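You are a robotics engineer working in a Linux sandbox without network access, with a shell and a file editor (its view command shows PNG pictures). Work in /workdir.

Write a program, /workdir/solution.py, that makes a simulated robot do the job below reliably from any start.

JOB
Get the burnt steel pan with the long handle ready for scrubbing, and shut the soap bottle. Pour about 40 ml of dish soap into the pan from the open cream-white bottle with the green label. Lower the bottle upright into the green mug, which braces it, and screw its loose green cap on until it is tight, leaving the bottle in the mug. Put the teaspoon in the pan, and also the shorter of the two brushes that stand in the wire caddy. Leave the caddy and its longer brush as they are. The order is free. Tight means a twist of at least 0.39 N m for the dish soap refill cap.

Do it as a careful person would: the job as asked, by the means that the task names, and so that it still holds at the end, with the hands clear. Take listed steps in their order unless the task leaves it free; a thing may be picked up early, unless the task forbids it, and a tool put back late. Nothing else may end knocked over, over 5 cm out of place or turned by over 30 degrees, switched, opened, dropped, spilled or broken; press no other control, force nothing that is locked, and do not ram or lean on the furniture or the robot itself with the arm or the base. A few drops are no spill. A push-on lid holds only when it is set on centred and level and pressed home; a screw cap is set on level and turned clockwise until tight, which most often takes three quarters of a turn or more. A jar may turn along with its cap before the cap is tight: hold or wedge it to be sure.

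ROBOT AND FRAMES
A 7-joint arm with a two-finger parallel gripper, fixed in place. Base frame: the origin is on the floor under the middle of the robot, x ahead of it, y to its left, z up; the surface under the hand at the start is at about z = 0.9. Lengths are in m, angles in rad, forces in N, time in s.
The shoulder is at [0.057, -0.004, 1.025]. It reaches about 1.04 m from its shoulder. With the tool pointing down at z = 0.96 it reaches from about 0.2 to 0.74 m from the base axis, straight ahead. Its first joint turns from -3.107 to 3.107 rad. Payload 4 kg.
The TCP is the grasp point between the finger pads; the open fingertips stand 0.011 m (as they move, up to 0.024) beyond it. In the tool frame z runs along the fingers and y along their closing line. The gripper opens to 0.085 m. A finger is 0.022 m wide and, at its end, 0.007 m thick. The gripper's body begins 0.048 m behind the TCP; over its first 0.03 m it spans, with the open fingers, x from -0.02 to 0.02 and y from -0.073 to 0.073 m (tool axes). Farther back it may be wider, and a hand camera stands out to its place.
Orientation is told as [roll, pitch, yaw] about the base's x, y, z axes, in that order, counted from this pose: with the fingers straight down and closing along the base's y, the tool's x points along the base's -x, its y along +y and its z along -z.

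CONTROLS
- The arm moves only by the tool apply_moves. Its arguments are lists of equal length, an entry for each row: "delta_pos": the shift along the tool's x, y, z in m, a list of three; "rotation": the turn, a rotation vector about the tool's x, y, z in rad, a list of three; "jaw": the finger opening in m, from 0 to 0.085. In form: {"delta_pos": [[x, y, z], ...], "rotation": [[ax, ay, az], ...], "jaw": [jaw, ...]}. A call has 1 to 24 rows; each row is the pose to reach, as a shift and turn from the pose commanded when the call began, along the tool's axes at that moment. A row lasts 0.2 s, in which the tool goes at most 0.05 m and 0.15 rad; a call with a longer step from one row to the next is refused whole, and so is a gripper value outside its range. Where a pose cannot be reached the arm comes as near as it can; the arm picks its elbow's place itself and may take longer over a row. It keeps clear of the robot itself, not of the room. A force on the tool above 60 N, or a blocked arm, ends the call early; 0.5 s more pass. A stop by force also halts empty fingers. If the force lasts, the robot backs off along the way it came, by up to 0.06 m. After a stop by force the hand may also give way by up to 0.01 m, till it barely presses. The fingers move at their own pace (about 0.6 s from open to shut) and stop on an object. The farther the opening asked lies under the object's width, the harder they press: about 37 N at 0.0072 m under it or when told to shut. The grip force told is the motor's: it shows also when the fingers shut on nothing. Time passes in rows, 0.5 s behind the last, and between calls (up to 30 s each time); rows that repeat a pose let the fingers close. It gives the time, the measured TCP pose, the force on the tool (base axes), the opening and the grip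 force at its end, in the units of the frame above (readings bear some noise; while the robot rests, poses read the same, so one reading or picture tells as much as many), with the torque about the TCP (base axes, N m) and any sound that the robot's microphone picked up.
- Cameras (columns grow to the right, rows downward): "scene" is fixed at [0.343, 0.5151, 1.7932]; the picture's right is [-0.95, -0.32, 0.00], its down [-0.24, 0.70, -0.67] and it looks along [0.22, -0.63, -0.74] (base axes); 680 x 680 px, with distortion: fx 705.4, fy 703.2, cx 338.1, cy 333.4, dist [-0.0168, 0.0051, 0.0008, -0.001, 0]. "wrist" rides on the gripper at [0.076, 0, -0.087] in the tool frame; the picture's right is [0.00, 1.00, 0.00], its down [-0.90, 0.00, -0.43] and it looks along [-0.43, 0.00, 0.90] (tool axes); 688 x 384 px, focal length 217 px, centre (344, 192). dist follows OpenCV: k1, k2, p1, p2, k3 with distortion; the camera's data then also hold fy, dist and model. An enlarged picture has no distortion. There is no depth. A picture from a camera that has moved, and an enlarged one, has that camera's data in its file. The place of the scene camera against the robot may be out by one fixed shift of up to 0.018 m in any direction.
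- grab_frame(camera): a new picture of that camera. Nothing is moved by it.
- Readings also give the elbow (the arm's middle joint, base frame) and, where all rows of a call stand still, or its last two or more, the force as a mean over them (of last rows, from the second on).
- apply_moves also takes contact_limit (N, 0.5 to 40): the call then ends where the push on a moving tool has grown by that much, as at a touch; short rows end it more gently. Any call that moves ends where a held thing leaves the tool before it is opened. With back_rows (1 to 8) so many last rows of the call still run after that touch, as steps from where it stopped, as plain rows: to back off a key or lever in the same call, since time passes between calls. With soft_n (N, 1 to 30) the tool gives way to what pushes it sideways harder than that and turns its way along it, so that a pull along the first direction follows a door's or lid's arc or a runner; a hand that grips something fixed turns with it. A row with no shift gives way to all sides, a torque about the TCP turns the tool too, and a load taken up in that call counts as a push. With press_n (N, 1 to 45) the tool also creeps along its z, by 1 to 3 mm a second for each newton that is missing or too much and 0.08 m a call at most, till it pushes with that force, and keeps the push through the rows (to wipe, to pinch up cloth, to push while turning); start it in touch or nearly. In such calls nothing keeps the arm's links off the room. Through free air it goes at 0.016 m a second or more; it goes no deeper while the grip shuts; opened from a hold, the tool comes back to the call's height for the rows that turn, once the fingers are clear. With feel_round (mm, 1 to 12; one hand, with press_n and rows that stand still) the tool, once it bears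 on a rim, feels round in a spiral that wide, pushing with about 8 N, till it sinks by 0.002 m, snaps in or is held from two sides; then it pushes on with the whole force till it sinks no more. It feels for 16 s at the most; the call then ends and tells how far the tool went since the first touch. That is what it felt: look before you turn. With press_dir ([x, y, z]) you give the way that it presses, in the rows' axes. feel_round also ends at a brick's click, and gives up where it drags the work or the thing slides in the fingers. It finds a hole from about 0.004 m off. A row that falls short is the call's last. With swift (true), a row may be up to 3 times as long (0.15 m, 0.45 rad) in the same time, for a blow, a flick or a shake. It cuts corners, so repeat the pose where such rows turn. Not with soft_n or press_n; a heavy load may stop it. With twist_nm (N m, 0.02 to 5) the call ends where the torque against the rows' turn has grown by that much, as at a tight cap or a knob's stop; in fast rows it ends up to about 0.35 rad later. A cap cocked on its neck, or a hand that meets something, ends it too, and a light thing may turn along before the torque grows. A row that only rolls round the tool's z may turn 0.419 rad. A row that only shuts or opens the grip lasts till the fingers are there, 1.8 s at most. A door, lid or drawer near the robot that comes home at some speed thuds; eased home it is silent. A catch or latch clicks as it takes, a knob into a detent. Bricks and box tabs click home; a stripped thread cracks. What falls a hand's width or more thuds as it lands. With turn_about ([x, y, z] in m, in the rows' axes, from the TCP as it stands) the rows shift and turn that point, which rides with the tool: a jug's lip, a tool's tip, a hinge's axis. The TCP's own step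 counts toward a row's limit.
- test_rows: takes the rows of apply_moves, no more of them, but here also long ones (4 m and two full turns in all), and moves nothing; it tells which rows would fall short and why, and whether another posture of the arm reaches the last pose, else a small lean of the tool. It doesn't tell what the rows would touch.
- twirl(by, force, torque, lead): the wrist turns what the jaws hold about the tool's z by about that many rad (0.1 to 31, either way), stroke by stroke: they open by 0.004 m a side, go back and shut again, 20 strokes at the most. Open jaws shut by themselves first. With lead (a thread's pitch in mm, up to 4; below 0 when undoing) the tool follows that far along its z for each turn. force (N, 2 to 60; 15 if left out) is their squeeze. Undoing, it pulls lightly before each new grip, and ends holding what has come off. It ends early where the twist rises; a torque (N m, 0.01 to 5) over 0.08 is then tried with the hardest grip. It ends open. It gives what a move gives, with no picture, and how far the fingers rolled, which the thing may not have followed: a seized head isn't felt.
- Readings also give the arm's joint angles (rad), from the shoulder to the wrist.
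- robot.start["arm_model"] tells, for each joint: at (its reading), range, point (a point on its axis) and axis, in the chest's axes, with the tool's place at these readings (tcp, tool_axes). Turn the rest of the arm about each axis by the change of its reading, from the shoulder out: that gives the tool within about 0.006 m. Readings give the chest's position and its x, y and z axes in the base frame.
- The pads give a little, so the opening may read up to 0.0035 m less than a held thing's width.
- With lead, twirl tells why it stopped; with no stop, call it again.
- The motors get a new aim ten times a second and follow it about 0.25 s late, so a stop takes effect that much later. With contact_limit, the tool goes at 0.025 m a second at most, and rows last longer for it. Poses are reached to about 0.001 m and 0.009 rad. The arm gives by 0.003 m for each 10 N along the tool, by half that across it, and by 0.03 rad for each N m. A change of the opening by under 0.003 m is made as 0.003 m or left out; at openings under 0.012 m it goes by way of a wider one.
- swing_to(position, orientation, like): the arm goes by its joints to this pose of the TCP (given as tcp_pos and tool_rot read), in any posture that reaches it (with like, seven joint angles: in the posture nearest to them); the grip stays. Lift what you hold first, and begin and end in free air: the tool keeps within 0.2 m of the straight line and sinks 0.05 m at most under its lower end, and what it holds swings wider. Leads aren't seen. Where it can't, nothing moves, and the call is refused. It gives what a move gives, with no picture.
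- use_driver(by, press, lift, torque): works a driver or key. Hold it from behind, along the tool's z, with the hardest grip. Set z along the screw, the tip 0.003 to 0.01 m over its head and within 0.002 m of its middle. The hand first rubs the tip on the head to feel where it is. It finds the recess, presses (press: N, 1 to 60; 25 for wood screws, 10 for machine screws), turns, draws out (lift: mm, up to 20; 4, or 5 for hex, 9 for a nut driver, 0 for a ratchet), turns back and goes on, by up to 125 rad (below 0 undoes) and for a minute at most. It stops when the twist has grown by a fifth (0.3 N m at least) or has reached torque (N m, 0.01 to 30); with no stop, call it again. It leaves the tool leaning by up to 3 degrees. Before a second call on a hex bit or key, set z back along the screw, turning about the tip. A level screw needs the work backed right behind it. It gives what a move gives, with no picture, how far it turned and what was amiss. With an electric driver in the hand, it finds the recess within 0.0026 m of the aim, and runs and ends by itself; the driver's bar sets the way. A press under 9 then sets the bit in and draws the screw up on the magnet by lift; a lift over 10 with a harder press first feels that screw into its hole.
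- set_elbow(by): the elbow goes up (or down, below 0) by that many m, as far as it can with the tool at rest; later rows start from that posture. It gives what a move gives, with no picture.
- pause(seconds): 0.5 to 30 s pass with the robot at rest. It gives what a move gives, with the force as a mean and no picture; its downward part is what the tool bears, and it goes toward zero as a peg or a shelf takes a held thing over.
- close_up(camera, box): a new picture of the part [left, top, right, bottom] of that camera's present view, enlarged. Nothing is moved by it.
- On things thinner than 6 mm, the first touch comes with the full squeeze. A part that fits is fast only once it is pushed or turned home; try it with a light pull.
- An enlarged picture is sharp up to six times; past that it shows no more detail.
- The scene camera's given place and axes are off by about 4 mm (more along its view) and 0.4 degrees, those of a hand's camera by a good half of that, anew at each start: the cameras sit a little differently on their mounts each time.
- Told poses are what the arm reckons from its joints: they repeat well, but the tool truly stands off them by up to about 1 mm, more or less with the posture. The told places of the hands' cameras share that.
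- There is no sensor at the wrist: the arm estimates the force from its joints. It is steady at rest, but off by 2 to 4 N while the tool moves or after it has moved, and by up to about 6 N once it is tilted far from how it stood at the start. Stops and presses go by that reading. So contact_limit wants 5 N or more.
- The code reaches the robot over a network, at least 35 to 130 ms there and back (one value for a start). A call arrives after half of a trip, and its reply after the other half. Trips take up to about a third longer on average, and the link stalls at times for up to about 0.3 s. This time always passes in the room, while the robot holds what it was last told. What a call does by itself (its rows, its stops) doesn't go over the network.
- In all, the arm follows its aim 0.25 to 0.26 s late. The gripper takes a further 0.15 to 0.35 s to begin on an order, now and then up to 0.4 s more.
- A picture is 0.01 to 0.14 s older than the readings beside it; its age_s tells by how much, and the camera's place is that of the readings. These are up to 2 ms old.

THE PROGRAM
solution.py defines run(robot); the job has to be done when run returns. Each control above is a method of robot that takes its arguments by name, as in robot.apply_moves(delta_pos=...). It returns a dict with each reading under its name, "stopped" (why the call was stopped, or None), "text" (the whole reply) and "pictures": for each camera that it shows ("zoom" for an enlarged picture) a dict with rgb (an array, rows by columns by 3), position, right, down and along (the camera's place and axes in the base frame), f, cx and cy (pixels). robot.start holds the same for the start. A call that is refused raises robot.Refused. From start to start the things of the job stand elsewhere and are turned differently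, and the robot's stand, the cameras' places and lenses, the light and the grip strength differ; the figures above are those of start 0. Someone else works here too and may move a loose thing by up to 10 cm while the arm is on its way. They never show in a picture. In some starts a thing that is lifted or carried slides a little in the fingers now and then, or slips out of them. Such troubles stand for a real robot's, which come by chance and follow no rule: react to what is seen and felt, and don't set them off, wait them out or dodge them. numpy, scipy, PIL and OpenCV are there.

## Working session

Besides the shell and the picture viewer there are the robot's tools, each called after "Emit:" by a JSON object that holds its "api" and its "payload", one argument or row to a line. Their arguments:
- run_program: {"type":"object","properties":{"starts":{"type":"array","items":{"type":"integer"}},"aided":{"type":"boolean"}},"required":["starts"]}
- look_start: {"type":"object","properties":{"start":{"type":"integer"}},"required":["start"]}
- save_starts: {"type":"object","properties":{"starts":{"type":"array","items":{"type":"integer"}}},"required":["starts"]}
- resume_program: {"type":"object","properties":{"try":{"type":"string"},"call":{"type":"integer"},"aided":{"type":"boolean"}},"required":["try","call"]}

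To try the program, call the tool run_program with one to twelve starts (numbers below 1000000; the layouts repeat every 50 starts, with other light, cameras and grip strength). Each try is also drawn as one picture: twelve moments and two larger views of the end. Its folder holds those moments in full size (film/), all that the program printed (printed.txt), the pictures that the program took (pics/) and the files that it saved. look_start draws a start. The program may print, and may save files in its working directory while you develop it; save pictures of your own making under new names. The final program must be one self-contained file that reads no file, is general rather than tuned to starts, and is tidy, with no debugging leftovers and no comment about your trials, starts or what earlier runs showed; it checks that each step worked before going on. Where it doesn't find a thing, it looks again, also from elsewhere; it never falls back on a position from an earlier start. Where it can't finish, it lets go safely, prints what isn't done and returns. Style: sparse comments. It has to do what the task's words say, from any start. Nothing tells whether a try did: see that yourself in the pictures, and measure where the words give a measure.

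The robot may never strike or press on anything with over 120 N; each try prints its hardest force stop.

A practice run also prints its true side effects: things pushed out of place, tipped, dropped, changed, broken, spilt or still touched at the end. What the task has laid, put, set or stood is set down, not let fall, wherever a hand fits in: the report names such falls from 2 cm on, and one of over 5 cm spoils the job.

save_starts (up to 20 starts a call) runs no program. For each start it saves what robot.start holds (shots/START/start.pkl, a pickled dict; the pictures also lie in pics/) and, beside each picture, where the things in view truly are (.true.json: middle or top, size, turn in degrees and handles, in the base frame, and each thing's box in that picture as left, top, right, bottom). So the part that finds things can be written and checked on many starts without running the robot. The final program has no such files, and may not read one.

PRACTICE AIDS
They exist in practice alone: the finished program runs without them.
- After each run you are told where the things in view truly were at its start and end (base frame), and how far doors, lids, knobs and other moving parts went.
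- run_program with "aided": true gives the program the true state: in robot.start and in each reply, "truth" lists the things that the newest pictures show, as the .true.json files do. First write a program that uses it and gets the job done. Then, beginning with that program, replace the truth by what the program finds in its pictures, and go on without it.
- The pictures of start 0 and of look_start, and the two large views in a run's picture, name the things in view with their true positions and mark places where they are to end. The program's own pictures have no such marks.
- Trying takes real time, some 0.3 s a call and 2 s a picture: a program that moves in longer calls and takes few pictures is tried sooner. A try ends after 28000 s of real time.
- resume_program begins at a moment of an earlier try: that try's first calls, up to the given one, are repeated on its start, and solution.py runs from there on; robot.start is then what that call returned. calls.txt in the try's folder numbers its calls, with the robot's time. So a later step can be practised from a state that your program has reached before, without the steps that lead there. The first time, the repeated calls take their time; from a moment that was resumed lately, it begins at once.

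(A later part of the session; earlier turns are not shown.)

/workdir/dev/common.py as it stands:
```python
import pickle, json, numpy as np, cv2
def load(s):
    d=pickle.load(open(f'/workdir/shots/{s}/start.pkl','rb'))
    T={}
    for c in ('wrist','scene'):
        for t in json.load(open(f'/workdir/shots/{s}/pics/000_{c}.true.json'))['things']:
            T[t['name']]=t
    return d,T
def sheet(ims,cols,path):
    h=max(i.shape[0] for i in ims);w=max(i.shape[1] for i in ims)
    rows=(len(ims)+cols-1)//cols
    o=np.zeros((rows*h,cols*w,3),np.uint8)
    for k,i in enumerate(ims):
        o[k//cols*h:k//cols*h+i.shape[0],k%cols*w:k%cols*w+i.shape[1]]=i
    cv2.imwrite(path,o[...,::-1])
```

View /workdir/view/sc0.png

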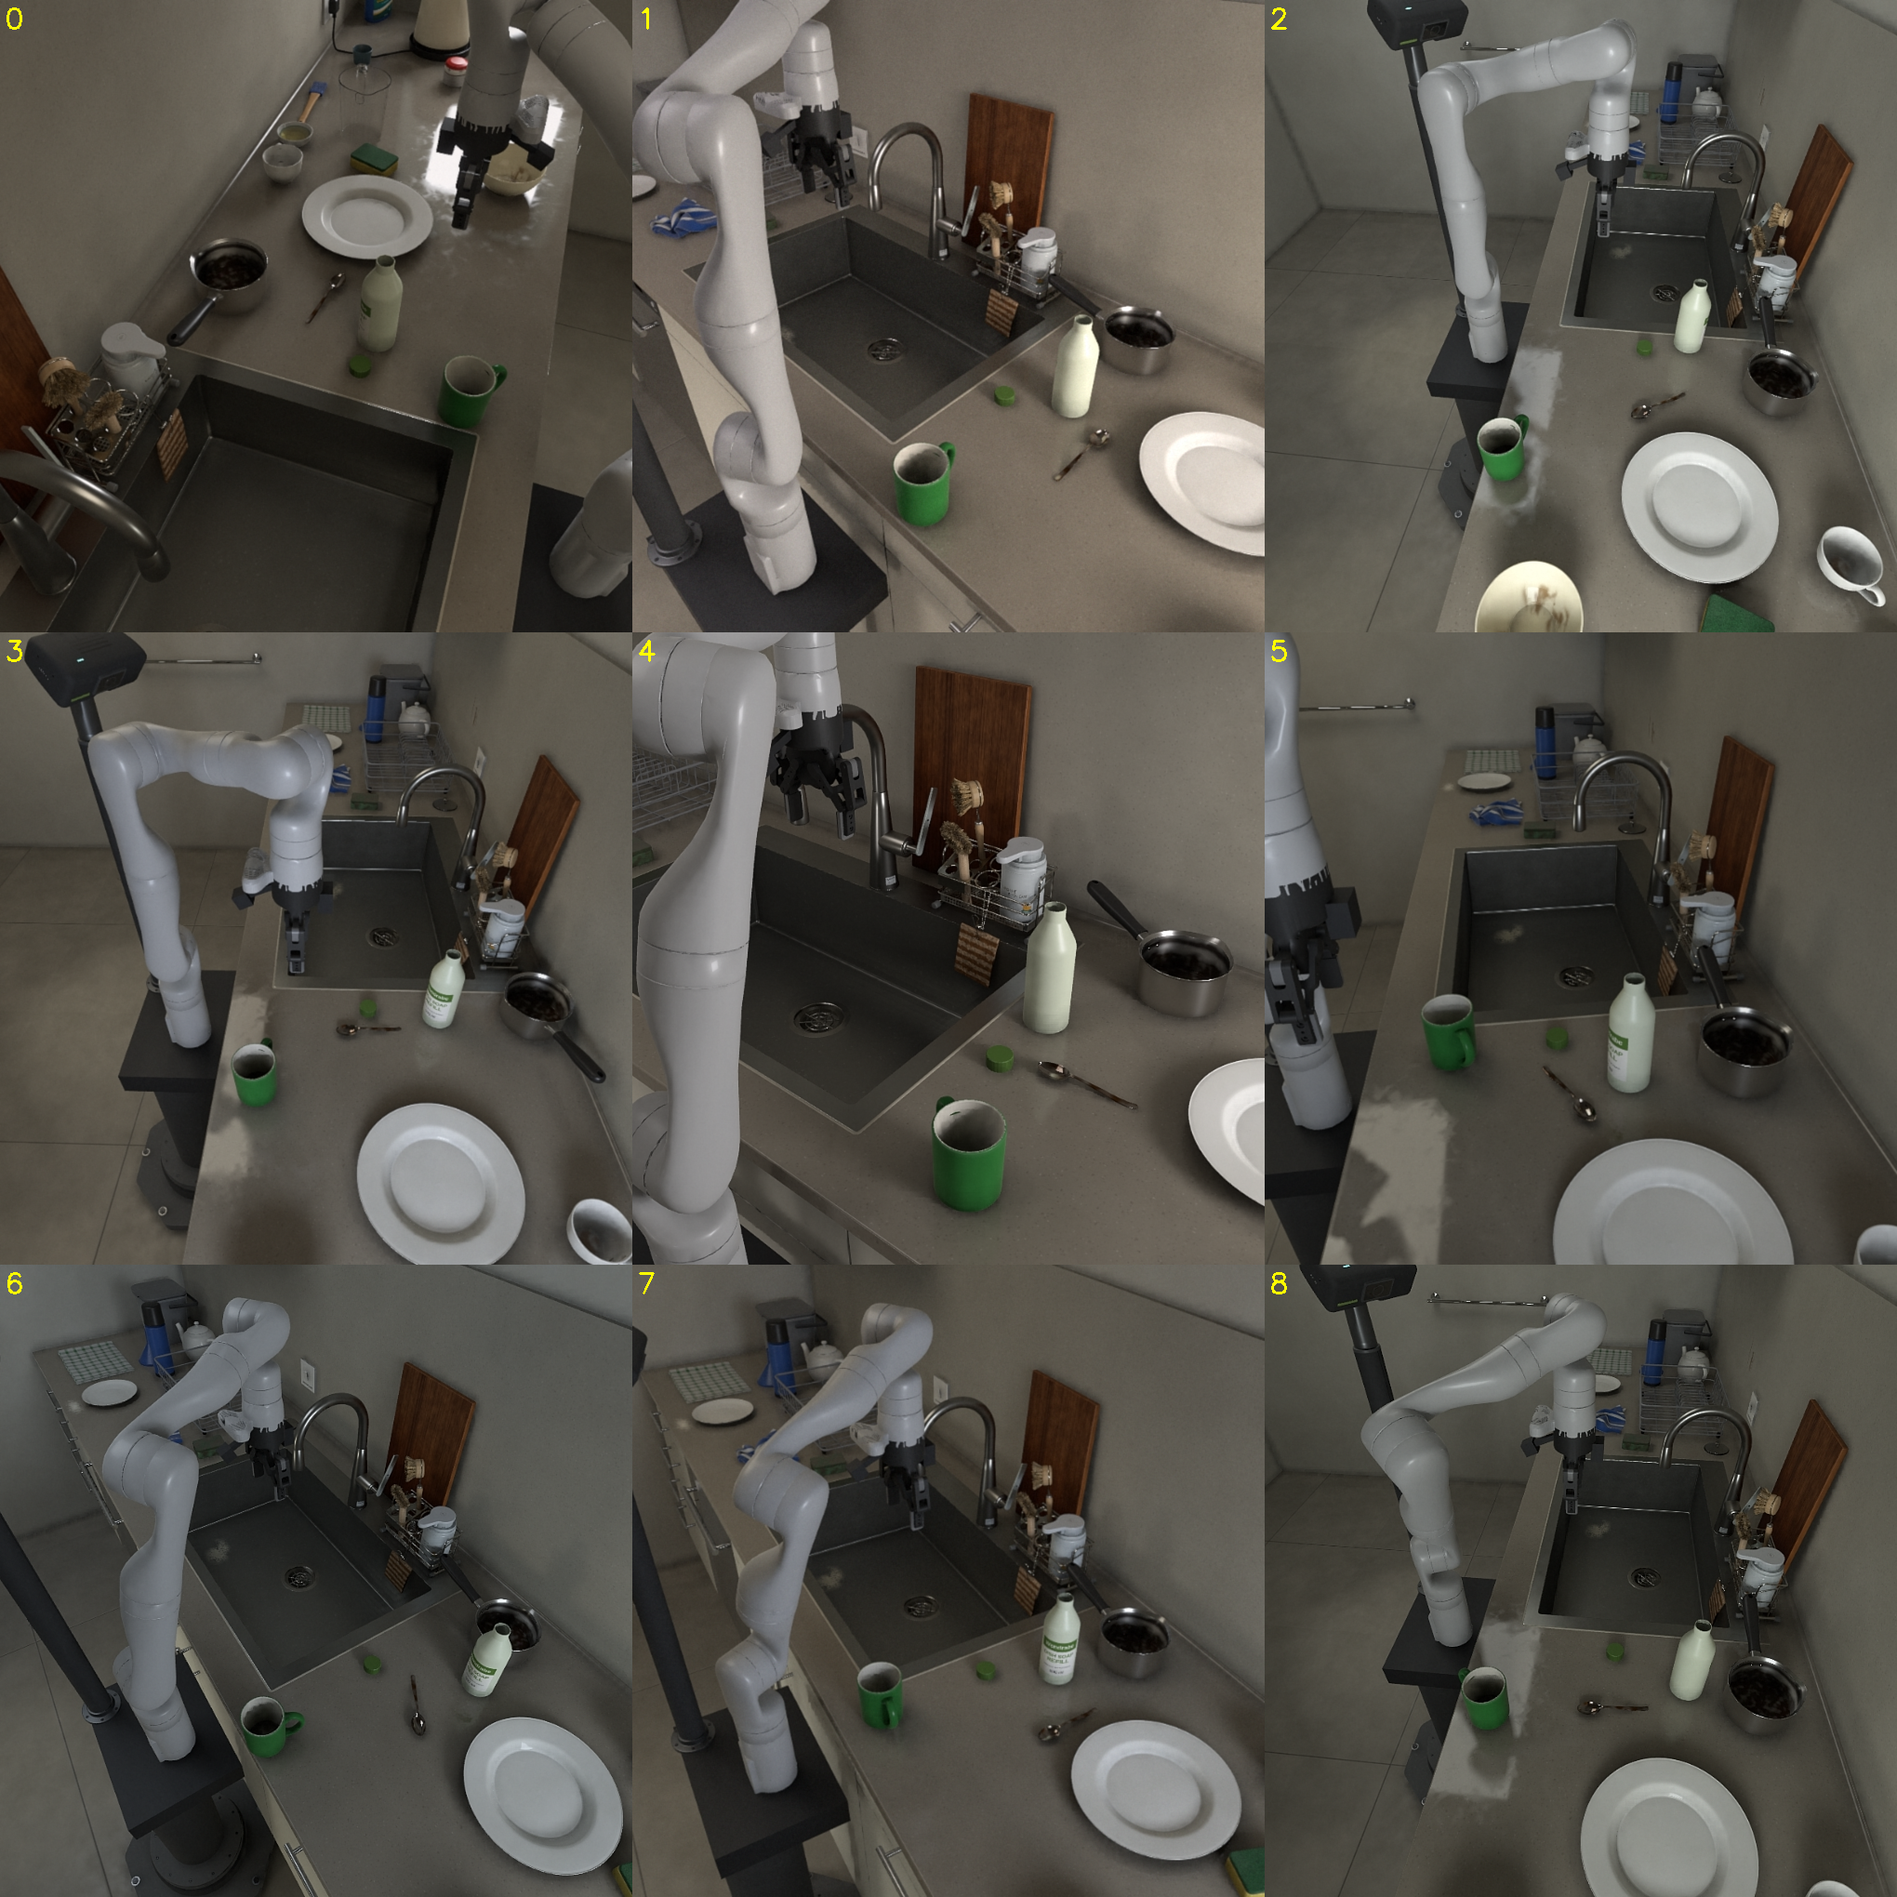

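```bash
cd /workdir/dev && cat > t2.py <<'E'
from common import *
seen=set()
for s in range(50):
    d,T=load(s)
    b=np.array(T['coconut fibre pot brush']['centre'])
    for n,t in T.items():
        if n not in seen and s!=35:
            seen.add(n); print(s,{k:v for k,v in t.items() if k!='box'},'rel brush',np.round(np.array(t['centre'])-b,3)[:2])
for s in range(50):
    d,T=load(s);p=d['pictures']['scene'];w=d['pictures']['wrist']
    b=T['coconut fibre pot brush']
    print(s,p['position'],p['f'],p['rgb'].shape[:2],'|',w['f'],w['rgb'].shape[:2],np.round(w['position']-d['tcp_pos'],3),np.round(w['along'],2),d['tool_rot'],'dist' in w,b['tilt'],b['foot_top_z'])
d,T=load(35)
sheet([d['pictures']['scene']['rgb'],d['pictures']['wrist']['rgb']],2,'/workdir/view/a.png')
E
python3 t2.py
```

```text
0 {'name': 'dish soap refill bottle', 'centre': [0.472, -0.226, 0.995], 'size': [0.066, 0.066, 0.19], 'yaw': 100.0, 'tilt': 0, 'foot_top_z': [0.9, 1.09]} rel brush [-0.29  -0.361]
0 {'name': 'burnt milk pan', 'centre': [0.763, -0.175, 0.949], 'size': [0.288, 0.145, 0.098], 'yaw': 90.0, 'tilt': 0, 'foot_top_z': [0.9, 0.998], 'handles': [[0.76, -0.09, 0.976]]} rel brush [ 0.001 -0.31 ]
0 {'name': 'used mug', 'centre': [0.291, -0.138, 0.947], 'size': [0.116, 0.078, 0.095], 'yaw': -135.0, 'tilt': 0, 'foot_top_z': [0.9, 0.995], 'handles': [[0.253, -0.175, 0.955]]} rel brush [-0.471 -0.273]
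0 {'name': 'used teaspoon', 'centre': [0.587, -0.284, 0.907], 'size': [0.14, 0.029, 0.014], 'yaw': -101.0, 'tilt': 0, 'foot_top_z': [0.9, 0.914], 'handles': [[0.591, -0.265, 0.907]]} rel brush [-0.175 -0.419]
0 {'name': 'coconut fibre pot brush', 'centre': [0.762, 0.135, 1.004], 'size': [0.06, 0.063, 0.164], 'yaw': 130.0, 'tilt': 5, 'foot_top_z': [0.919, 1.089]} rel brush [0. 0.]
0 {'name': 'dish soap refill cap', 'centre': [0.48, -0.15, 0.909], 'size': [0.037, 0.037, 0.018], 'yaw': -90.0, 'tilt': 0, 'foot_top_z': [0.9, 0.917]} rel brush [-0.282 -0.285]
0 {'name': 'greasy dinner plate', 'centre': [0.575, -0.52, 0.912], 'size': [0.27, 0.266, 0.025], 'yaw': -90.0, 'tilt': 0, 'foot_top_z': [0.9, 0.925]} rel brush [-0.187 -0.655]
1 {'name': 'tap spout', 'centre': [0.673, 0.368, 1.193], 'handles': [[0.578, 0.368, 1.128]], 'moves': 'turns', 'axis': [0.0, 0.0, 1.0], 'pivot': [0.77, 0.368, 0.901], 'now': 0.0, 'shut_open': [0.0, 55.0]} rel brush [-0.09   0.183]
4 {'name': 'wooden dish brush', 'centre': [0.81, 0.19, 1.03], 'size': [0.042, 0.06, 0.223], 'yaw': 146.0, 'tilt': 6, 'foot_top_z': [0.916, 1.144]} rel brush [0.047 0.005]
4 {'name': 'soap pump', 'centre': [0.791, 0.076, 1.051], 'handles': [[0.799, 0.076, 1.059]], 'moves': 'slides', 'axis': [-0.01, 0.0, -1.0], 'now': -0.0, 'shut_open': [0.0, 0.011]} rel brush [ 0.028 -0.109]
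4 {'name': 'clip jaw', 'centre': [0.723, 0.116, 0.924], 'handles': [[0.72, 0.116, 0.941]], 'moves': 'turns', 'axis': [0.0, 1.0, 0.0], 'pivot': [0.736, 0.117, 0.915], 'now': -0.0, 'shut_open': [-20.0, 24.0]} rel brush [-0.04  -0.069]
4 {'name': 'tap lever', 'centre': [0.782, 0.28, 1.033], 'handles': [[0.927, -0.031, 0.082]], 'moves': 'turns', 'axis': [0.95, 0.0, -0.32], 'pivot': [0.77, 0.308, 0.997], 'now': 0.0, 'shut_open': [0.0, 18.0]} rel brush [0.019 0.095]
4 {'name': 'pump collar', 'centre': [0.798, 0.076, 0.985], 'size': [0.069, 0.069, 0.109], 'yaw': -91.0, 'tilt': 1, 'foot_top_z': [0.93, 1.04]} rel brush [ 0.035 -0.109]
4 {'name': 'wire hanging clip', 'centre': [0.747, 0.117, 0.935], 'size': [0.016, 0.032, 0.085], 'yaw': -90.0, 'tilt': 0, 'foot_top_z': [0.892, 0.977]} rel brush [-0.016 -0.068]
4 {'name': 'tap heat hub', 'centre': [0.77, 0.305, 0.997], 'handles': [[0.798, 0.273, 1.08]], 'moves': 'turns', 'axis': [0.0, -1.0, 0.0], 'pivot': [0.77, 0.304, 0.997], 'now': -0.0, 'shut_open': [0.0, 70.0]} rel brush [0.007 0.12 ]
4 {'name': 'soap dispenser', 'centre': [0.798, 0.076, 0.98], 'size': [0.074, 0.074, 0.116], 'yaw': -91.0, 'tilt': 1, 'foot_top_z': [0.921, 1.038]} rel brush [ 0.035 -0.109]
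5 {'name': 'used cereal bowl', 'centre': [0.32, -0.64, 0.934], 'size': [0.15, 0.148, 0.068], 'yaw': -90.0, 'tilt': 0, 'foot_top_z': [0.9, 0.968]} rel brush [-0.443 -0.875]
0 [0.343  0.5151 1.7932] 705.4 (680, 680) | 217.2 (384, 688) [-0.076 -0.     0.087] [ 0.43  0.   -0.9 ] [0.0, 0.0, 0.0] False 5 [0.919, 1.089]
1 [-0.1532 -0.575   1.6316] 622.5 (680, 680) | 217.2 (384, 688) [-0.075  0.     0.088] [ 0.43 -0.   -0.9 ] [0.0, 0.0, 0.0] False 5 [0.919, 1.089]
2 [ 0.4162 -0.8593  1.7063] 492.0 (680, 680) | 217.2 (384, 688) [-0.076 -0.001  0.087] [ 0.43  0.   -0.9 ] [0.0, 0.0, 0.0] False 5 [0.919, 1.089]
3 [ 0.3788 -0.7564  1.7512] 544.9 (680, 680) | 217.2 (384, 688) [-0.076 -0.001  0.087] [ 0.43 -0.   -0.9 ] [-0.002, -0.002, 0.003] False 5 [0.919, 1.089]
4 [-0.1951 -0.5431  1.5834] 835.3 (680, 680) | 217.2 (384, 688) [-0.076  0.     0.088] [ 0.43  0.   -0.9 ] [0.0, -0.001, 0.0] False 5 [0.919, 1.089]
5 [ 0.4118 -0.7811  1.5503] 625.6 (680, 680) | 217.2 (384, 688) [-0.075  0.     0.088] [ 0.43  0.   -0.9 ] [0.0, 0.0, 0.0] False 5 [0.919, 1.089]
6 [ 0.0603 -0.5895  1.8225] 538.5 (680, 680) | 217.2 (384, 688) [-0.076  0.001  0.088] [ 0.43  0.   -0.9 ] [0.002, -0.001, 0.0] False 5 [0.919, 1.089]
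7 [-0.0701 -0.9229  1.874 ] 755.5 (680, 680) | 217.2 (384, 688) [-0.076 -0.     0.087] [ 0.43  0.   -0.9 ] [0.0, -0.002, -0.002] False 5 [0.919, 1.089]
8 [ 0.4516 -0.7871  1.7061] 508.1 (680, 680) | 217.2 (384, 688) [-0.076  0.     0.087] [ 0.43 -0.   -0.9 ] [-0.002, -0.001, 0.0] False 5 [0.919, 1.089]
9 [0.268  0.5796 1.817 ] 767.4 (680, 680) | 217.2 (384, 688) [-0.075  0.     0.087] [ 0.43 -0.   -0.9 ] [-0.002, -0.002, 0.0] False 5 [0.919, 1.089]
10 [ 0.4664 -0.9548  1.5623] 498.7 (680, 680) | 217.2 (384, 688) [-0.077  0.     0.087] [ 0.43  0.   -0.9 ] [0.0, -0.002, 0.0] False 5 [0.919, 1.089]
11 [-0.0343  0.6048  1.6476] 547.9 (680, 680) | 217.2 (384, 688) [-0.076  0.     0.087] [ 0.43 -0.   -0.9 ] [0.0, -0.002, -0.002] False 5 [0.919, 1.089]
12 [ 0.0145 -0.4293  1.8593] 590.0 (680, 680) | 217.2 (384, 688) [-0.076 -0.     0.088] [ 0.43 -0.   -0.9 ] [-0.002, 0.0, 0.0] False 5 [0.919, 1.089]
13 [-0.1508 -0.4776  1.6723] 713.6 (680, 680) | 217.2 (384, 688) [-0.075 -0.     0.087] [ 0.43  0.   -0.9 ] [0.003, -0.004, 0.0] False 5 [0.919, 1.089]
14 [ 0.7655 -1.1326  1.857 ] 774.4 (680, 680) | 217.2 (384, 688) [-0.075 -0.     0.088] [ 0.43  0.   -0.9 ] [0.002, 0.002, 0.0] False 5 [0.919, 1.089]
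15 [-0.1471 -0.6796  1.9536] 900.9 (680, 680) | 217.2 (384, 688) [-0.076  0.     0.087] [ 0.43  0.   -0.9 ] [0.002, 0.0, 0.002] False 5 [0.919, 1.089]
16 [ 0.2287 -0.7077  1.6765] 509.9 (680, 680) | 217.2 (384, 688) [-0.076 -0.     0.087] [ 0.43 -0.   -0.9 ] [0.002, -0.002, -0.003] False 5 [0.919, 1.089]
17 [0.1609 1.0737 2.2891] 900.9 (680, 680) | 217.2 (384, 688) [-0.075  0.     0.087] [ 0.43 -0.   -0.9 ] [0.0, 0.0, 0.0] False 5 [0.919, 1.089]
18 [ 0.2801 -0.7384  1.6621] 526.5 (680, 680) | 217.2 (384, 688) [-0.075  0.     0.088] [ 0.43  0.   -0.9 ] [0.0, 0.0, 0.0] False 5 [0.919, 1.089]
19 [-0.0431 -0.7531  2.091 ] 900.9 (680, 680) | 217.2 (384, 688) [-0.075 -0.001  0.087] [ 0.43  0.   -0.9 ] [0.002, 0.0, -0.002] False 5 [0.919, 1.089]
20 [0.1641 0.5566 1.7311] 539.3 (680, 680) | 217.2 (384, 688) [-0.076 -0.     0.088] [ 0.43 -0.   -0.9 ] [0.0, 0.0, -0.002] False 5 [0.919, 1.089]
21 [ 0.1514 -0.8049  1.6617] 482.2 (680, 680) | 217.2 (384, 688) [-0.075 -0.     0.088] [ 0.43 -0.   -0.9 ] [0.0, -0.001, -0.001] False 5 [0.919, 1.089]
22 [0.3275 0.6186 1.8363] 746.5 (680, 680) | 217.2 (384, 688) [-0.076  0.001  0.088] [ 0.43  0.   -0.9 ] [0.0, -0.002, 0.002] False 5 [0.919, 1.089]
23 [ 0.286  -0.7048  1.7661] 524.4 (680, 680) | 217.2 (384, 688) [-0.076  0.001  0.088] [ 0.43 -0.   -0.9 ] [0.0, 0.0, -0.002] False 5 [0.919, 1.089]
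24 [ 0.0351 -0.9795  1.8261] 788.7 (680, 680) | 217.2 (384, 688) [-0.075 -0.     0.087] [ 0.43  0.   -0.9 ] [0.0, 0.0, 0.0] False 5 [0.919, 1.089]
25 [ 0.2963 -0.9105  1.6619] 467.6 (680, 680) | 217.2 (384, 688) [-0.075  0.     0.087] [ 0.43  0.   -0.9 ] [0.0, 0.0, 0.0] False 5 [0.919, 1.089]
26 [-0.0089 -0.6928  1.5666] 611.8 (680, 680) | 217.2 (384, 688) [-0.076 -0.     0.088] [ 0.43  0.   -0.9 ] [0.0, -0.003, 0.0] False 5 [0.919, 1.089]
27 [ 0.6058 -1.1107  1.7474] 703.3 (680, 680) | 217.2 (384, 688) [-0.076 -0.001  0.087] [ 0.43 -0.   -0.9 ] [0.0, 0.0, 0.0] False 5 [0.919, 1.089]
28 [ 0.1052 -0.497   1.7779] 627.1 (680, 680) | 217.2 (384, 688) [-0.075  0.001  0.087] [ 0.43 -0.   -0.9 ] [-0.002, -0.002, -0.003] False 5 [0.919, 1.089]
29 [-0.1209 -0.615   1.9887] 900.9 (680, 680) | 217.2 (384, 688) [-0.075  0.     0.087] [ 0.43 -0.   -0.9 ] [0.0, 0.0, 0.0] False 5 [0.919, 1.089]
30 [ 0.6163 -0.8539  1.5935] 511.6 (680, 680) | 217.2 (384, 688) [-0.076  0.001  0.087] [ 0.43 -0.   -0.9 ] [-0.002, -0.002, -0.003] False 5 [0.919, 1.089]
31 [ 0.435  -0.7733  1.6614] 545.2 (680, 680) | 217.2 (384, 688) [-0.076  0.     0.088] [ 0.43  0.   -0.9 ] [0.0, 0.0, 0.0] False 5 [0.919, 1.089]
32 [-0.1062 -0.5771  1.6305] 745.6 (680, 680) | 217.2 (384, 688) [-0.076 -0.001  0.087] [ 0.43 -0.   -0.9 ] [0.0, 0.0, 0.0] False 5 [0.919, 1.089]
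33 [ 0.4423 -1.0935  1.9122] 714.9 (680, 680) | 217.2 (384, 688) [-0.076  0.     0.087] [ 0.43  0.   -0.9 ] [0.002, 0.0, 0.0] False 5 [0.919, 1.089]
34 [ 0.0683 -0.5707  1.7184] 677.9 (680, 680) | 217.2 (384, 688) [-0.076  0.001  0.087] [ 0.43  0.   -0.9 ] [0.0, 0.0, 0.0] False 5 [0.919, 1.089]
35 [-0.4441 -0.7455  1.5829] 499.4 (680, 680) | 217.2 (384, 688) [-0.075  0.     0.087] [ 0.43 -0.   -0.9 ] [-0.002, 0.0, 0.002] False 5 [0.919, 1.089]
36 [ 0.371  -0.5727  1.7839] 525.4 (680, 680) | 217.2 (384, 688) [-0.075  0.     0.088] [ 0.43  0.   -0.9 ] [0.0, 0.002, 0.0] False 5 [0.919, 1.089]
37 [ 0.2061 -0.6333  1.789 ] 492.7 (680, 680) | 217.2 (384, 688) [-0.076  0.     0.087] [ 0.43  0.   -0.9 ] [0.0, 0.0, -0.002] False 5 [0.919, 1.089]
38 [ 0.3751 -0.8275  1.5923] 614.4 (680, 680) | 217.2 (384, 688) [-0.077 -0.     0.087] [ 0.43  0.   -0.9 ] [0.0, 0.0, 0.0] False 5 [0.919, 1.089]
39 [0.2476 0.5872 1.8355] 745.1 (680, 680) | 217.2 (384, 688) [-0.076 -0.     0.087] [ 0.43 -0.   -0.9 ] [0.0, 0.0, 0.0] False 5 [0.919, 1.089]
40 [ 0.0062 -0.6742  1.5665] 611.3 (680, 680) | 217.2 (384, 688) [-0.075 -0.     0.087] [ 0.43 -0.   -0.9 ] [0.0, 0.0, 0.0] False 5 [0.919, 1.089]
41 [ 0.2018 -0.698   1.7538] 709.4 (680, 680) | 217.2 (384, 688) [-0.075  0.     0.088] [ 0.43  0.   -0.9 ] [0.0, 0.0, 0.0] False 5 [0.919, 1.089]
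42 [0.2972 0.505  1.8084] 536.7 (680, 680) | 217.2 (384, 688) [-0.076 -0.     0.088] [ 0.43 -0.   -0.9 ] [0.0, -0.002, 0.003] False 5 [0.919, 1.089]
43 [ 0.1906 -0.8129  1.7363] 503.4 (680, 680) | 217.2 (384, 688) [-0.076 -0.001  0.088] [ 0.43 -0.   -0.9 ] [0.0, 0.0, 0.0] False 5 [0.919, 1.089]
44 [ 0.1227 -0.6114  1.772 ] 525.9 (680, 680) | 217.2 (384, 688) [-0.076 -0.     0.087] [ 0.43 -0.   -0.9 ] [-0.002, -0.002, 0.0] False 5 [0.919, 1.089]
45 [ 0.6854 -0.7974  1.6265] 543.1 (680, 680) | 217.2 (384, 688) [-0.076  0.001  0.088] [ 0.43  0.   -0.9 ] [0.002, 0.0, 0.0] False 5 [0.919, 1.089]
46 [ 0.1177 -0.4967  1.8663] 650.0 (680, 680) | 217.2 (384, 688) [-0.075 -0.     0.087] [ 0.43 -0.   -0.9 ] [0.0, 0.0, 0.0] False 5 [0.919, 1.089]
47 [ 0.3679 -0.8222  1.607 ] 494.4 (680, 680) | 217.2 (384, 688) [-0.076  0.001  0.087] [ 0.43  0.   -0.9 ] [-0.002, 0.0, 0.0] False 5 [0.919, 1.089]
48 [ 0.1652 -0.4274  1.8552] 586.3 (680, 680) | 217.2 (384, 688) [-0.076  0.     0.087] [ 0.43 -0.   -0.9 ] [0.002, 0.0, -0.004] False 5 [0.919, 1.089]
49 [-0.0198 -0.6357  1.7481] 552.3 (680, 680) | 217.2 (384, 688) [-0.076  0.001  0.088] [ 0.43  0.   -0.9 ] [0.0, 0.0, 0.0] False 5 [0.919, 1.089]
```

View /workdir/view/a.png

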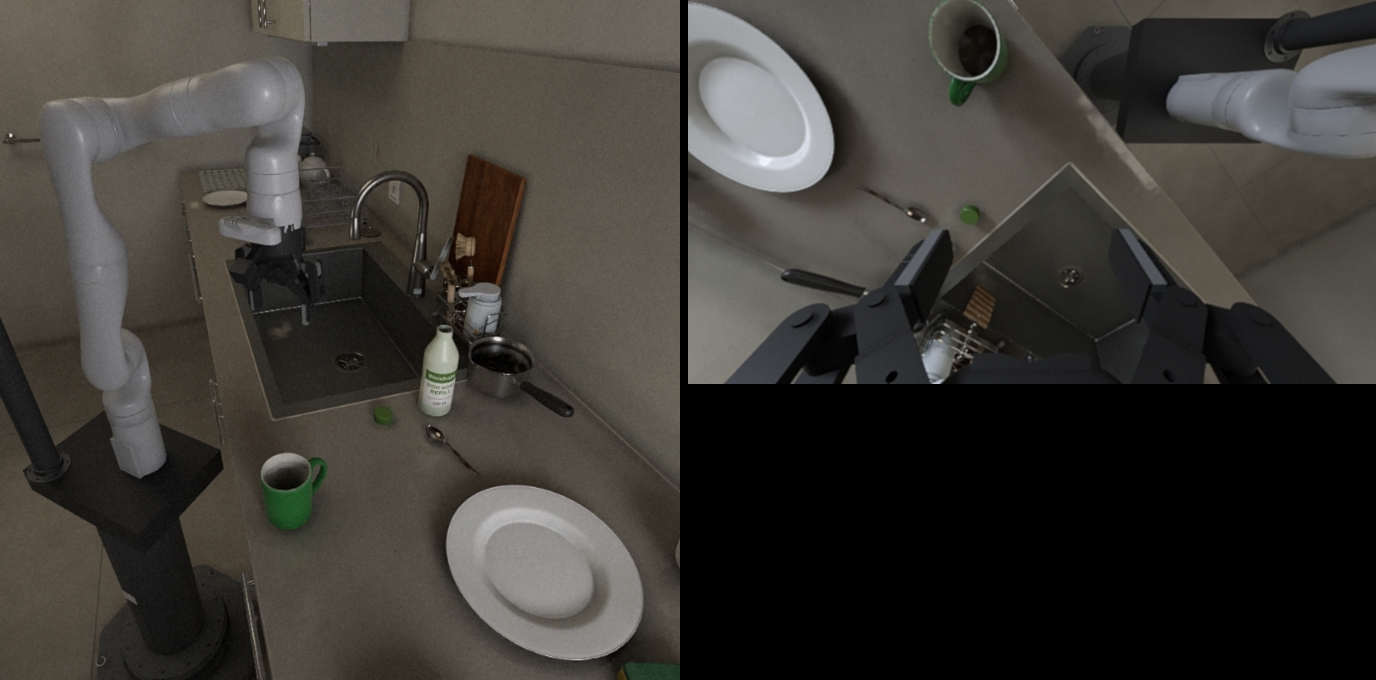

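```bash
cd /workdir && cat > dev/lib0.py <<'E'
import numpy as np, cv2, time, pickle
from scipy.spatial.transform import Rotation as Rot
R0=np.diag([-1.,1.,-1.])
UP=np.array([0,0,1.])
def unit(v):
    v=np.asarray(v,float); return v/np.linalg.norm(v)
def frame(az,tilt,roll=0.):
    return Rot.from_euler('z',az).as_matrix()@Rot.from_euler('y',-tilt).as_matrix()@R0@Rot.from_euler('z',roll).as_matrix()
class Arm:
    def __init__(s,robot):
        s.r=robot; s.take(robot.start); s.jaw=0.085 if s.last['finger_force']<1 else 0.
    def take(s,o):
        s.last=o; s.p=np.array(o['tcp_pos']); s.R=Rot.from_euler('xyz',o['tool_rot']).as_matrix()@R0
        s.q=np.array(o['joint angles'])
        if o.get('stopped'): print('STOP',o['stopped'])
        return o
    def rows(s,poses,jaw=None,**k):
        if jaw is not None: s.jaw=jaw
        return s.take(s.r.apply_moves(delta_pos=[(s.R.T@(p-s.p)).tolist() for p,R in poses],rotation=[Rot.from_matrix(s.R.T@R).as_rotvec().tolist() for p,R in poses],jaw=[s.jaw]*len(poses),**k))
    def go(s,p,R=None,step=0.04,turn=0.13,jaw=None,**k):
        p=np.array(p,float); R=s.R if R is None else R
        while True:
            w=Rot.from_matrix(s.R.T@R).as_rotvec()
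            n=int(max(1,np.ceil(np.linalg.norm(p-s.p)/step),np.ceil(np.linalg.norm(w)/turn)))
            o=s.rows([(s.p+(p-s.p)*i/n,s.R@Rot.from_rotvec(w*i/n).as_matrix()) for i in range(1,min(n,24)+1)],jaw,**k)
            if n<=24 or o['stopped'] or 'short' in o['text']: return o
    def grip(s,j):
        return s.rows([(s.p,s.R)]*2,j)
    def swing(s,p,R,like=None):
        k={} if like is None else dict(like=list(map(float,like)))
        return s.take(s.r.swing_to(position=list(map(float,p)),orientation=Rot.from_matrix(R@R0).as_euler('xyz').tolist(),**k))
def proj(c,P):
    d=np.asarray(P,float)-c['position']; z=d@c['along']
    return np.stack([c['cx']+c['f']*(d@c['right'])/z,c['cy']+c.get('fy',c['f'])*(d@c['down'])/z],-1)
def zoom(robot,name,c,P,rad):
    u=proj(c,P); r=c['f']*rad/((np.array(P)-c['position'])@c['along'])
    H,W=c['rgb'].shape[:2]
    return robot.close_up(camera=name,box=[int(max(0,u[0]-r)),int(max(0,u[1]-r)),int(min(W,u[0]+r)),int(min(H,u[1]+r))])
def truth(o):
    t=o['truth']
    t=t['things'] if isinstance(t,dict) and 'things' in t else t
    if isinstance(t,dict): t=[x for v in t.values() for x in (v['things'] if isinstance(v,dict) else v)]
    return {x['name']:x for x in t}
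E
cat > dev/e1.py <<'E'
def run(robot):
    a=Arm(robot); print(str(robot.start['truth'])[:600])
    T=truth(robot.start); sc=robot.start['pictures']['scene']
    b=np.array(T['coconut fibre pot brush']['centre'])
    o=zoom(robot,'scene',sc,b,0.15); print(o['text'],o.keys(),{k:(v if k!='rgb' else v.shape) for k,v in o['pictures']['zoom'].items()})
    o=a.go([0.4,0.0,1.25]); print(o['text'],o.keys(),o['pictures'].keys())
    o=a.go(b+[-0.16,0,0.06],frame(0,1.2)); print(o['text'])
    w=robot.grab_frame(camera='wrist')['pictures']['wrist']
    o=zoom(robot,'wrist',w,b,0.15); print(o['text'],{k:(v if k!='rgb' else v.shape) for k,v in o['pictures']['zoom'].items()})
    robot.grab_frame(camera='scene')
    o=a.go(b+[-0.25,0,0.14],frame(0,1.2,1.5));o=a.go(b+[-0.25,0,0.14],frame(0,1.2,3.14)); print(o['text'])
    o=a.go(b+[-0.14,0,0.06],frame(0,1.3,3.14)); print(o['text'])
    w=robot.grab_frame(camera='wrist')['pictures']['wrist']
    o=zoom(robot,'wrist',w,b,0.15)
    zoom(robot,'scene',sc,a.p-0.1*a.R[:,2],0.2)
    for i in range(4): print(robot.pause(seconds=1.0)['text'])
E
cat dev/lib0.py dev/e1.py > solution.py
```

```text
(no output)
```

Emit:
{"api": "run_program", "payload": {
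  "starts": [4],
  "aided": true
}}

```text
start 4: the program ran to its end; ended at 21 s after 16 calls; force stops 0; side effects: none; picture: runs/004_start4/film.png
truly, at the start (base frame, m): dish soap refill bottle middle [0.599, -0.099, 0.995], turned 135.0 degrees; burnt milk pan middle [0.813, -0.154, 0.949], turned 70.0 degrees; used mug middle [0.294, -0.175, 0.947], turned 62.0 degrees; used teaspoon middle [0.508, -0.217, 0.907], turned 96.0 degrees; coconut fibre pot brush middle [0.763, 0.185, 1.004], turned 130.0 degrees; tap spout middle [0.673, 0.368, 1.193], turned to 0.0 degrees (shut 0.0, open 55.0); dish soap refill cap middle [0.48, -0.1, 0.909], turned -90.0 degrees; wooden dish brush middle [0.81, 0.19, 1.03], turned 146.0 degrees; soap pump middle [0.791, 0.076, 1.051], slid to -0.0 (shut 0.0, open 0.011); clip jaw middle [0.723, 0.116, 0.924], turned to -0.0 degrees (shut -20.0, open 24.0); tap lever middle [0.782, 0.28, 1.033], turned to 0.0 degrees (shut 0.0, open 18.0); pump collar middle [0.798, 0.076, 0.985], turned -91.0 degrees; wire hanging clip middle [0.747, 0.117, 0.935], turned -90.0 degrees; tap heat hub middle [0.77, 0.305, 0.997], turned to -0.0 degrees (shut 0.0, open 70.0); soap dispenser middle [0.798, 0.076, 0.98], turned -91.0 degrees
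truly, at the end (base frame, m): dish soap refill bottle middle [0.599, -0.099, 0.995], turned 135.0 degrees; burnt milk pan middle [0.813, -0.154, 0.949], turned 70.0 degrees; used mug middle [0.294, -0.175, 0.947], turned 62.0 degrees; used teaspoon middle [0.508, -0.217, 0.907], turned 96.0 degrees; coconut fibre pot brush middle [0.763, 0.185, 1.004], turned 130.0 degrees; clip jaw middle [0.723, 0.116, 0.924], turned to -0.0 degrees (shut -20.0, open 24.0); wooden dish brush middle [0.81, 0.19, 1.03], turned 146.0 degrees; tap lever middle [0.782, 0.28, 1.033], turned to 0.0 degrees (shut 0.0, open 18.0); wire hanging clip middle [0.747, 0.117, 0.935], turned -90.0 degrees; soap pump middle [0.791, 0.076, 1.051], slid to -0.0 (shut 0.0, open 0.011); tap heat hub middle [0.77, 0.305, 0.997], turned to -0.0 degrees (shut 0.0, open 70.0); pump collar middle [0.798, 0.076, 0.985], turned -91.0 degrees; wire sink caddy middle [0.805, 0.133, 0.958], turned -90.0 degrees; soap dispenser middle [0.798, 0.076, 0.98], turned -91.0 degrees; tap spout middle [0.673, 0.368, 1.193], turned to 0.0 degrees (shut 0.0, open 55.0); striped knitted scrubber middle [0.729, 0.12, 0.86], its own corners [[0.726, 0.163, 0.813], [0.727, 0.087, 0.805], [0.735, 0.076, 0.906], [0.728, 0.151, 0.915]], 15% lying open
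truly, parts that move: tap spout turns from 0 (shut) to 55 (open) degrees: 0 at the start, 0 to 0 on the way, 0 at the end; soap pump slides from 0 (shut) to 11 (open) mm: -0 at the start, -0 to -0 on the way, -0 at the end; clip jaw turns from -20 (shut) to 24 (open) degrees: -0 at the start, -0 to -0 on the way, -0 at the end; tap lever turns from 0 (shut) to 18 (open) degrees: 0 at the start, 0 to 0 on the way, 0 at the end; tap heat hub turns from 0 (shut) to 70 (open) degrees: -0 at the start, -0 to -0 on the way, -0 at the end
': 0.021, 'rgb': (384, 688, 3)}
t: 12.8
tcp_pos: [0.513, 0.1848, 1.1441]
tool_rot: [-0.007, 1.199, 3.135]
force: [-1.0, 0.1, -1.4]
torque: [0.01, -0.19, -0.12]
gripper_width: 0.0853
finger_force: 0.1
joint angles: [-0.131, 0.026, -0.969, 2.201, 1.707, 0.784, -2.122]
elbow: [0.0649, -0.009, 1.4459]
joints allow a turn about the tool's z of: [0.873, -5.061]
chest position: [0.0001, 0.0, 1.0248]
chest axes: [[1.0, 0.0, 0.0], [0.0, 1.0, 0.0001], [0.0, -0.0001, 1.0]]
t: 14.2
tcp_pos: [0.6236, 0.1846, 1.0637]
tool_rot: [0.019, 1.299, -3.121]
force: [-0.8, -1.4, 0.5]
torque: [-0.16, 0.03, 0.24]
gripper_width: 0.0853
finger_force: 0.1
joint angles: [-0.045, 0.562, -0.888, 2.183, 2.271, 1.203, -2.398]
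elbow: [0.279, -0.0181, 1.3839]
joints allow a turn about the tool's z of: [1.396, -6.283]
chest position: [0.0001, 0.0001, 1.0248]
chest axes: [[1.0, 0.0, 0.0], [0.0, 1.0, 0.0], [0.0, 0.0, 1.0]]
t: 16.2
tcp_pos: [0.6234, 0.1845, 1.0641]
tool_rot: [0.019, 1.3, -3.119]
force: [-0.6, -1.4, 0.6]
mean force: [-0.6, -1.39, 0.53]
torque: [-0.15, 0.03, 0.25]
gripper_width: 0.0853
finger_force: 0.1
joint angles: [-0.045, 0.56, -0.888, 2.183, 2.271, 1.203, -2.398]
elbow: [0.279, -0.0181, 1.3839]
chest position: [0.0001, 0.0001, 1.0248]
chest axes: [[1.0, 0.0, 0.0], [0.0, 1.0, 0.0], [0.0, 0.0, 1.0]]
t: 17.9
tcp_pos: [0.6234, 0.1845, 1.064]
tool_rot: [0.019, 1.3, -3.119]
force: [-0.6, -1.4, 0.6]
mean force: [-0.59, -1.39, 0.53]
torque: [-0.17, 0.05, 0.21]
gripper_width: 0.0853
finger_force: 0.1
joint angles: [-0.045, 0.56, -0.888, 2.183, 2.271, 1.203, -2.398]
elbow: [0.279, -0.0181, 1.3839]
chest position: [0.0001, 0.0001, 1.0248]
chest axes: [[1.0, 0.0, 0.0], [0.0, 1.0, 0.0], [0.0, 0.0, 1.0]]
t: 19.5
tcp_pos: [0.6234, 0.1845, 1.064]
tool_rot: [0.019, 1.3, -3.119]
force: [-0.6, -1.4, 0.5]
mean force: [-0.6, -1.39, 0.52]
torque: [-0.17, 0.03, 0.24]
gripper_width: 0.0853
finger_force: 0.1
joint angles: [-0.045, 0.56, -0.888, 2.183, 2.271, 1.203, -2.398]
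elbow: [0.279, -0.0181, 1.3839]
chest position: [0.0001, 0.0001, 1.0248]
chest axes: [[1.0, 0.0, 0.0], [0.0, 1.0, 0.0], [0.0, 0.0, 1.0]]
t: 21.1
tcp_pos: [0.6234, 0.1845, 1.064]
tool_rot: [0.019, 1.3, -3.119]
force: [-0.6, -1.4, 0.5]
mean force: [-0.6, -1.38, 0.52]
torque: [-0.17, 0.05, 0.23]
gripper_width: 0.0853
finger_force: 0.1
joint angles: [-0.045, 0.56, -0.888, 2.183, 2.271, 1.203, -2.398]
elbow: [0.279, -0.0181, 1.3839]
chest position: [0.0001, 0.0001, 1.0248]
chest axes: [[1.0, 0.0, 0.0], [0.0, 1.0, 0.0], [0.0, 0.0, 1.0]]
```

```bash
cd /workdir && ls runs/004_start4 runs/004_start4/*/; cat runs/004_start4/calls.txt | cut -c1-150; head -c 3500 runs/004_start4/printed.txt
```

```text
runs/004_start4:
calls.txt
film
film.png
pics
printed.txt
solution.py

runs/004_start4/film/:
00_0s.png
01_0s.png
02_6s.png
03_6s.png
04_7s.png
05_7s.png
06_13s.png
07_13s.png
08_18s.png
09_18s.png
10_21s.png
11_21s.png

runs/004_start4/pics/:
000_scene.json
000_scene.png
000_wrist.json
000_wrist.png
001_zoom.json
001_zoom.png
005_wrist.json
005_wrist.png
006_zoom.json
006_zoom.png
007_scene.json
007_scene.png
012_wrist.json
012_wrist.png
013_zoom.json
013_zoom.png
014_zoom.json
014_zoom.png
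1 0.1 s close_up
2 2.0 s apply_moves
3 6.2 s apply_moves
4 6.3 s grab_frame
5 6.4 s close_up
6 6.5 s grab_frame
7 9.6 s apply_moves
8 12.8 s apply_moves
9 14.2 s apply_moves
10 14.4 s grab_frame
11 14.5 s close_up
12 14.6 s close_up
13 16.2 s pause
14 17.9 s pause
15 19.5 s pause
16 21.1 s pause
[{'name': 'dish soap refill bottle', 'centre': [0.599, -0.099, 0.995], 'size': [0.066, 0.066, 0.19], 'yaw': 135.0, 'tilt': 0, 'foot_top_z': [0.9, 1.09]}, {'name': 'burnt milk pan', 'centre': [0.813, -0.154, 0.949], 'size': [0.288, 0.145, 0.098], 'yaw': 70.0, 'tilt': 0, 'foot_top_z': [0.9, 0.998], 'handles': [[0.839, -0.073, 0.976]]}, {'name': 'used mug', 'centre': [0.294, -0.175, 0.947], 'size': [0.116, 0.078, 0.095], 'yaw': 62.0, 'tilt': 0, 'foot_top_z': [0.9, 0.995], 'handles': [[0.32, -0.128, 0.955]]}, {'name': 'used teaspoon', 'centre': [0.508, -0.217, 0.907], 'size': [0.14, 0.029, 0.014],
3.58 times; it has an f, cx and cy of its own dict_keys(['stopped', 'text', '3.58 times; it has an f, cx and cy of its own', 'truth', 'pictures']) {'position': array([-0.1951, -0.5431,  1.5834]), 'right': array([ 0.6125, -0.7905,  0.    ]), 'down': array([-0.4164, -0.3226, -0.85  ]), 'along': array([ 0.6719,  0.5206, -0.5268]), 'f': 2989.8, 'cx': 316.6, 'cy': 659.8, 'age_s': 0.053, 'rgb': (680, 680, 3)}
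t: 2.0
tcp_pos: [0.4002, -0.0003, 1.2503]
tool_rot: [0.001, -0.001, 0.0]
force: [1.0, -3.0, -0.7]
torque: [0.45, 0.19, -0.04]
gripper_width: 0.0853
finger_force: 0.1
joint angles: [-0.447, 0.147, -0.564, 1.061, 0.084, 1.953, 3.06]
elbow: [0.11, -0.0309, 1.442]
joints allow a turn about the tool's z of: [6.109, 0.0]
chest position: [0.0001, 0.0001, 1.0248]
chest axes: [[1.0, 0.0, 0.0], [0.0, 1.0, 0.0], [0.0, 0.0, 1.0]] dict_keys(['stopped', 'text', 't', 'tcp_pos', 'tool_rot', 'force', 'torque', 'gripper_width', 'finger_force', 'joint angles', 'elbow', "joints allow a turn about the tool's z of", 'chest position', 'chest axes', 'truth', 'pictures']) dict_keys([])
t: 6.2
tcp_pos: [0.6027, 0.1848, 1.0638]
tool_rot: [0.002, -1.201, -0.005]
force: [-0.8, -1.7, -0.4]
torque: [-0.07, -0.22, 0.19]
gripper_width: 0.0853
finger_force: 0.1
joint angles: [0.021, 0.419, -0.785, 2.171, 2.107, 0.997, 0.78]
elbow: [0.2271, -0.0041, 1.4109]
joints allow a turn about the tool's z of: [4.538, -2.443]
chest position: [0.0001, 0.0001, 1.0248]
chest axes: [[1.0, 0.0, 0.0], [0.0, 1.0, 0.0], [0.0, 0.0, 1.0]]
1.57 times; it has an f, cx and cy of its own {'position': array([0.4937, 0.1857, 1.0254]), 'right': array([ 1.9e-03,  1.0e+00, -1.0e-04]), 'down': array([-7.540e-02,  2.000e-04,  9.971e-01]), 'along': array([ 0.9971, -0.0019,  0.0754]), 'f': 340.4, 'cx': 345.6, 'cy': 246.1, 'age_s': 0.021, 'rgb': (384, 688, 3)}
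t: 12.8
tcp_pos: [0.513, 0.1848, 1.1441]
tool_rot: [-0.007, 1.199, 3.135]
force: [-1.0, 0.1, -1.4]
torque: [0.01, -0.19, -0.12]
gripper_width: 0.0853
finger_force: 0.1
joint angles: [-0.131, 0.026, -0.969, 2.201, 1.707, 0.784, -2.122]
elbow: [0.0649, -0.009, 1.4459]
joints allow a turn about the tool's z of: [0.873, -5.061]
chest position: [0.0001, 0.0, 1.0248]
chest axes: [[1.0, 0.0, 0.0], [0.0, 1.0, 0.0001], [0.0, -0.0001, 1.0]]
t: 14.2
tcp_pos: [0.6236, 0.1846, 1.0637]
tool_rot: [0.019, 1.299, -3.121]
force: [-0.8, -1.4, 0.5]
torque: [-0.16, 0.03, 0.24]
gripper_width: 0.0853
finger_force: 0.1
joint angles: [-0.045, 0.562, -0.888, 2.183, 2.271, 1.203, -2.398]
elbow: [0.279, -0.0181, 1.3839]
joints allow a turn about the tool's z of: [1.396, -6.283]
chest position: [0.0001, 0.0001, 1.0248]
chest axes: [[1.0, 0.0, 0.0], [0.0, 1.0, 0.0], [0.0, 0.0, 1.0]]
t: 16.2
tcp_pos: [0.6234, 0.1845, 1.0641]
tool_rot: [0.019, 1.3, -3.119]
force: [-0.6, -1.4, 0.6]
mean force: [-0.6, -1.39, 0.53]
torque: [-0.15, 0.03, 0.25]
gripper_width: 0.0853
finger_force: 0.1
joint angles:
```

```bash
cd /workdir && cat > dev/sh.py <<'E'
import sys,cv2
from common import *
cols=int(sys.argv[1]); sc=float(sys.argv[2])
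ims=[cv2.resize(cv2.imread(f)[...,::-1],None,fx=sc,fy=sc,interpolation=cv2.INTER_AREA) for f in sys.argv[3:]]
sheet(ims,cols,'/workdir/view/a.png')
E
cd runs/004_start4/pics; python3 /workdir/dev/sh.py 3 1 001_zoom.png 007_scene.png 014_zoom.png 005_wrist.png 006_zoom.png 013_zoom.png
```

```text
(no output)
```

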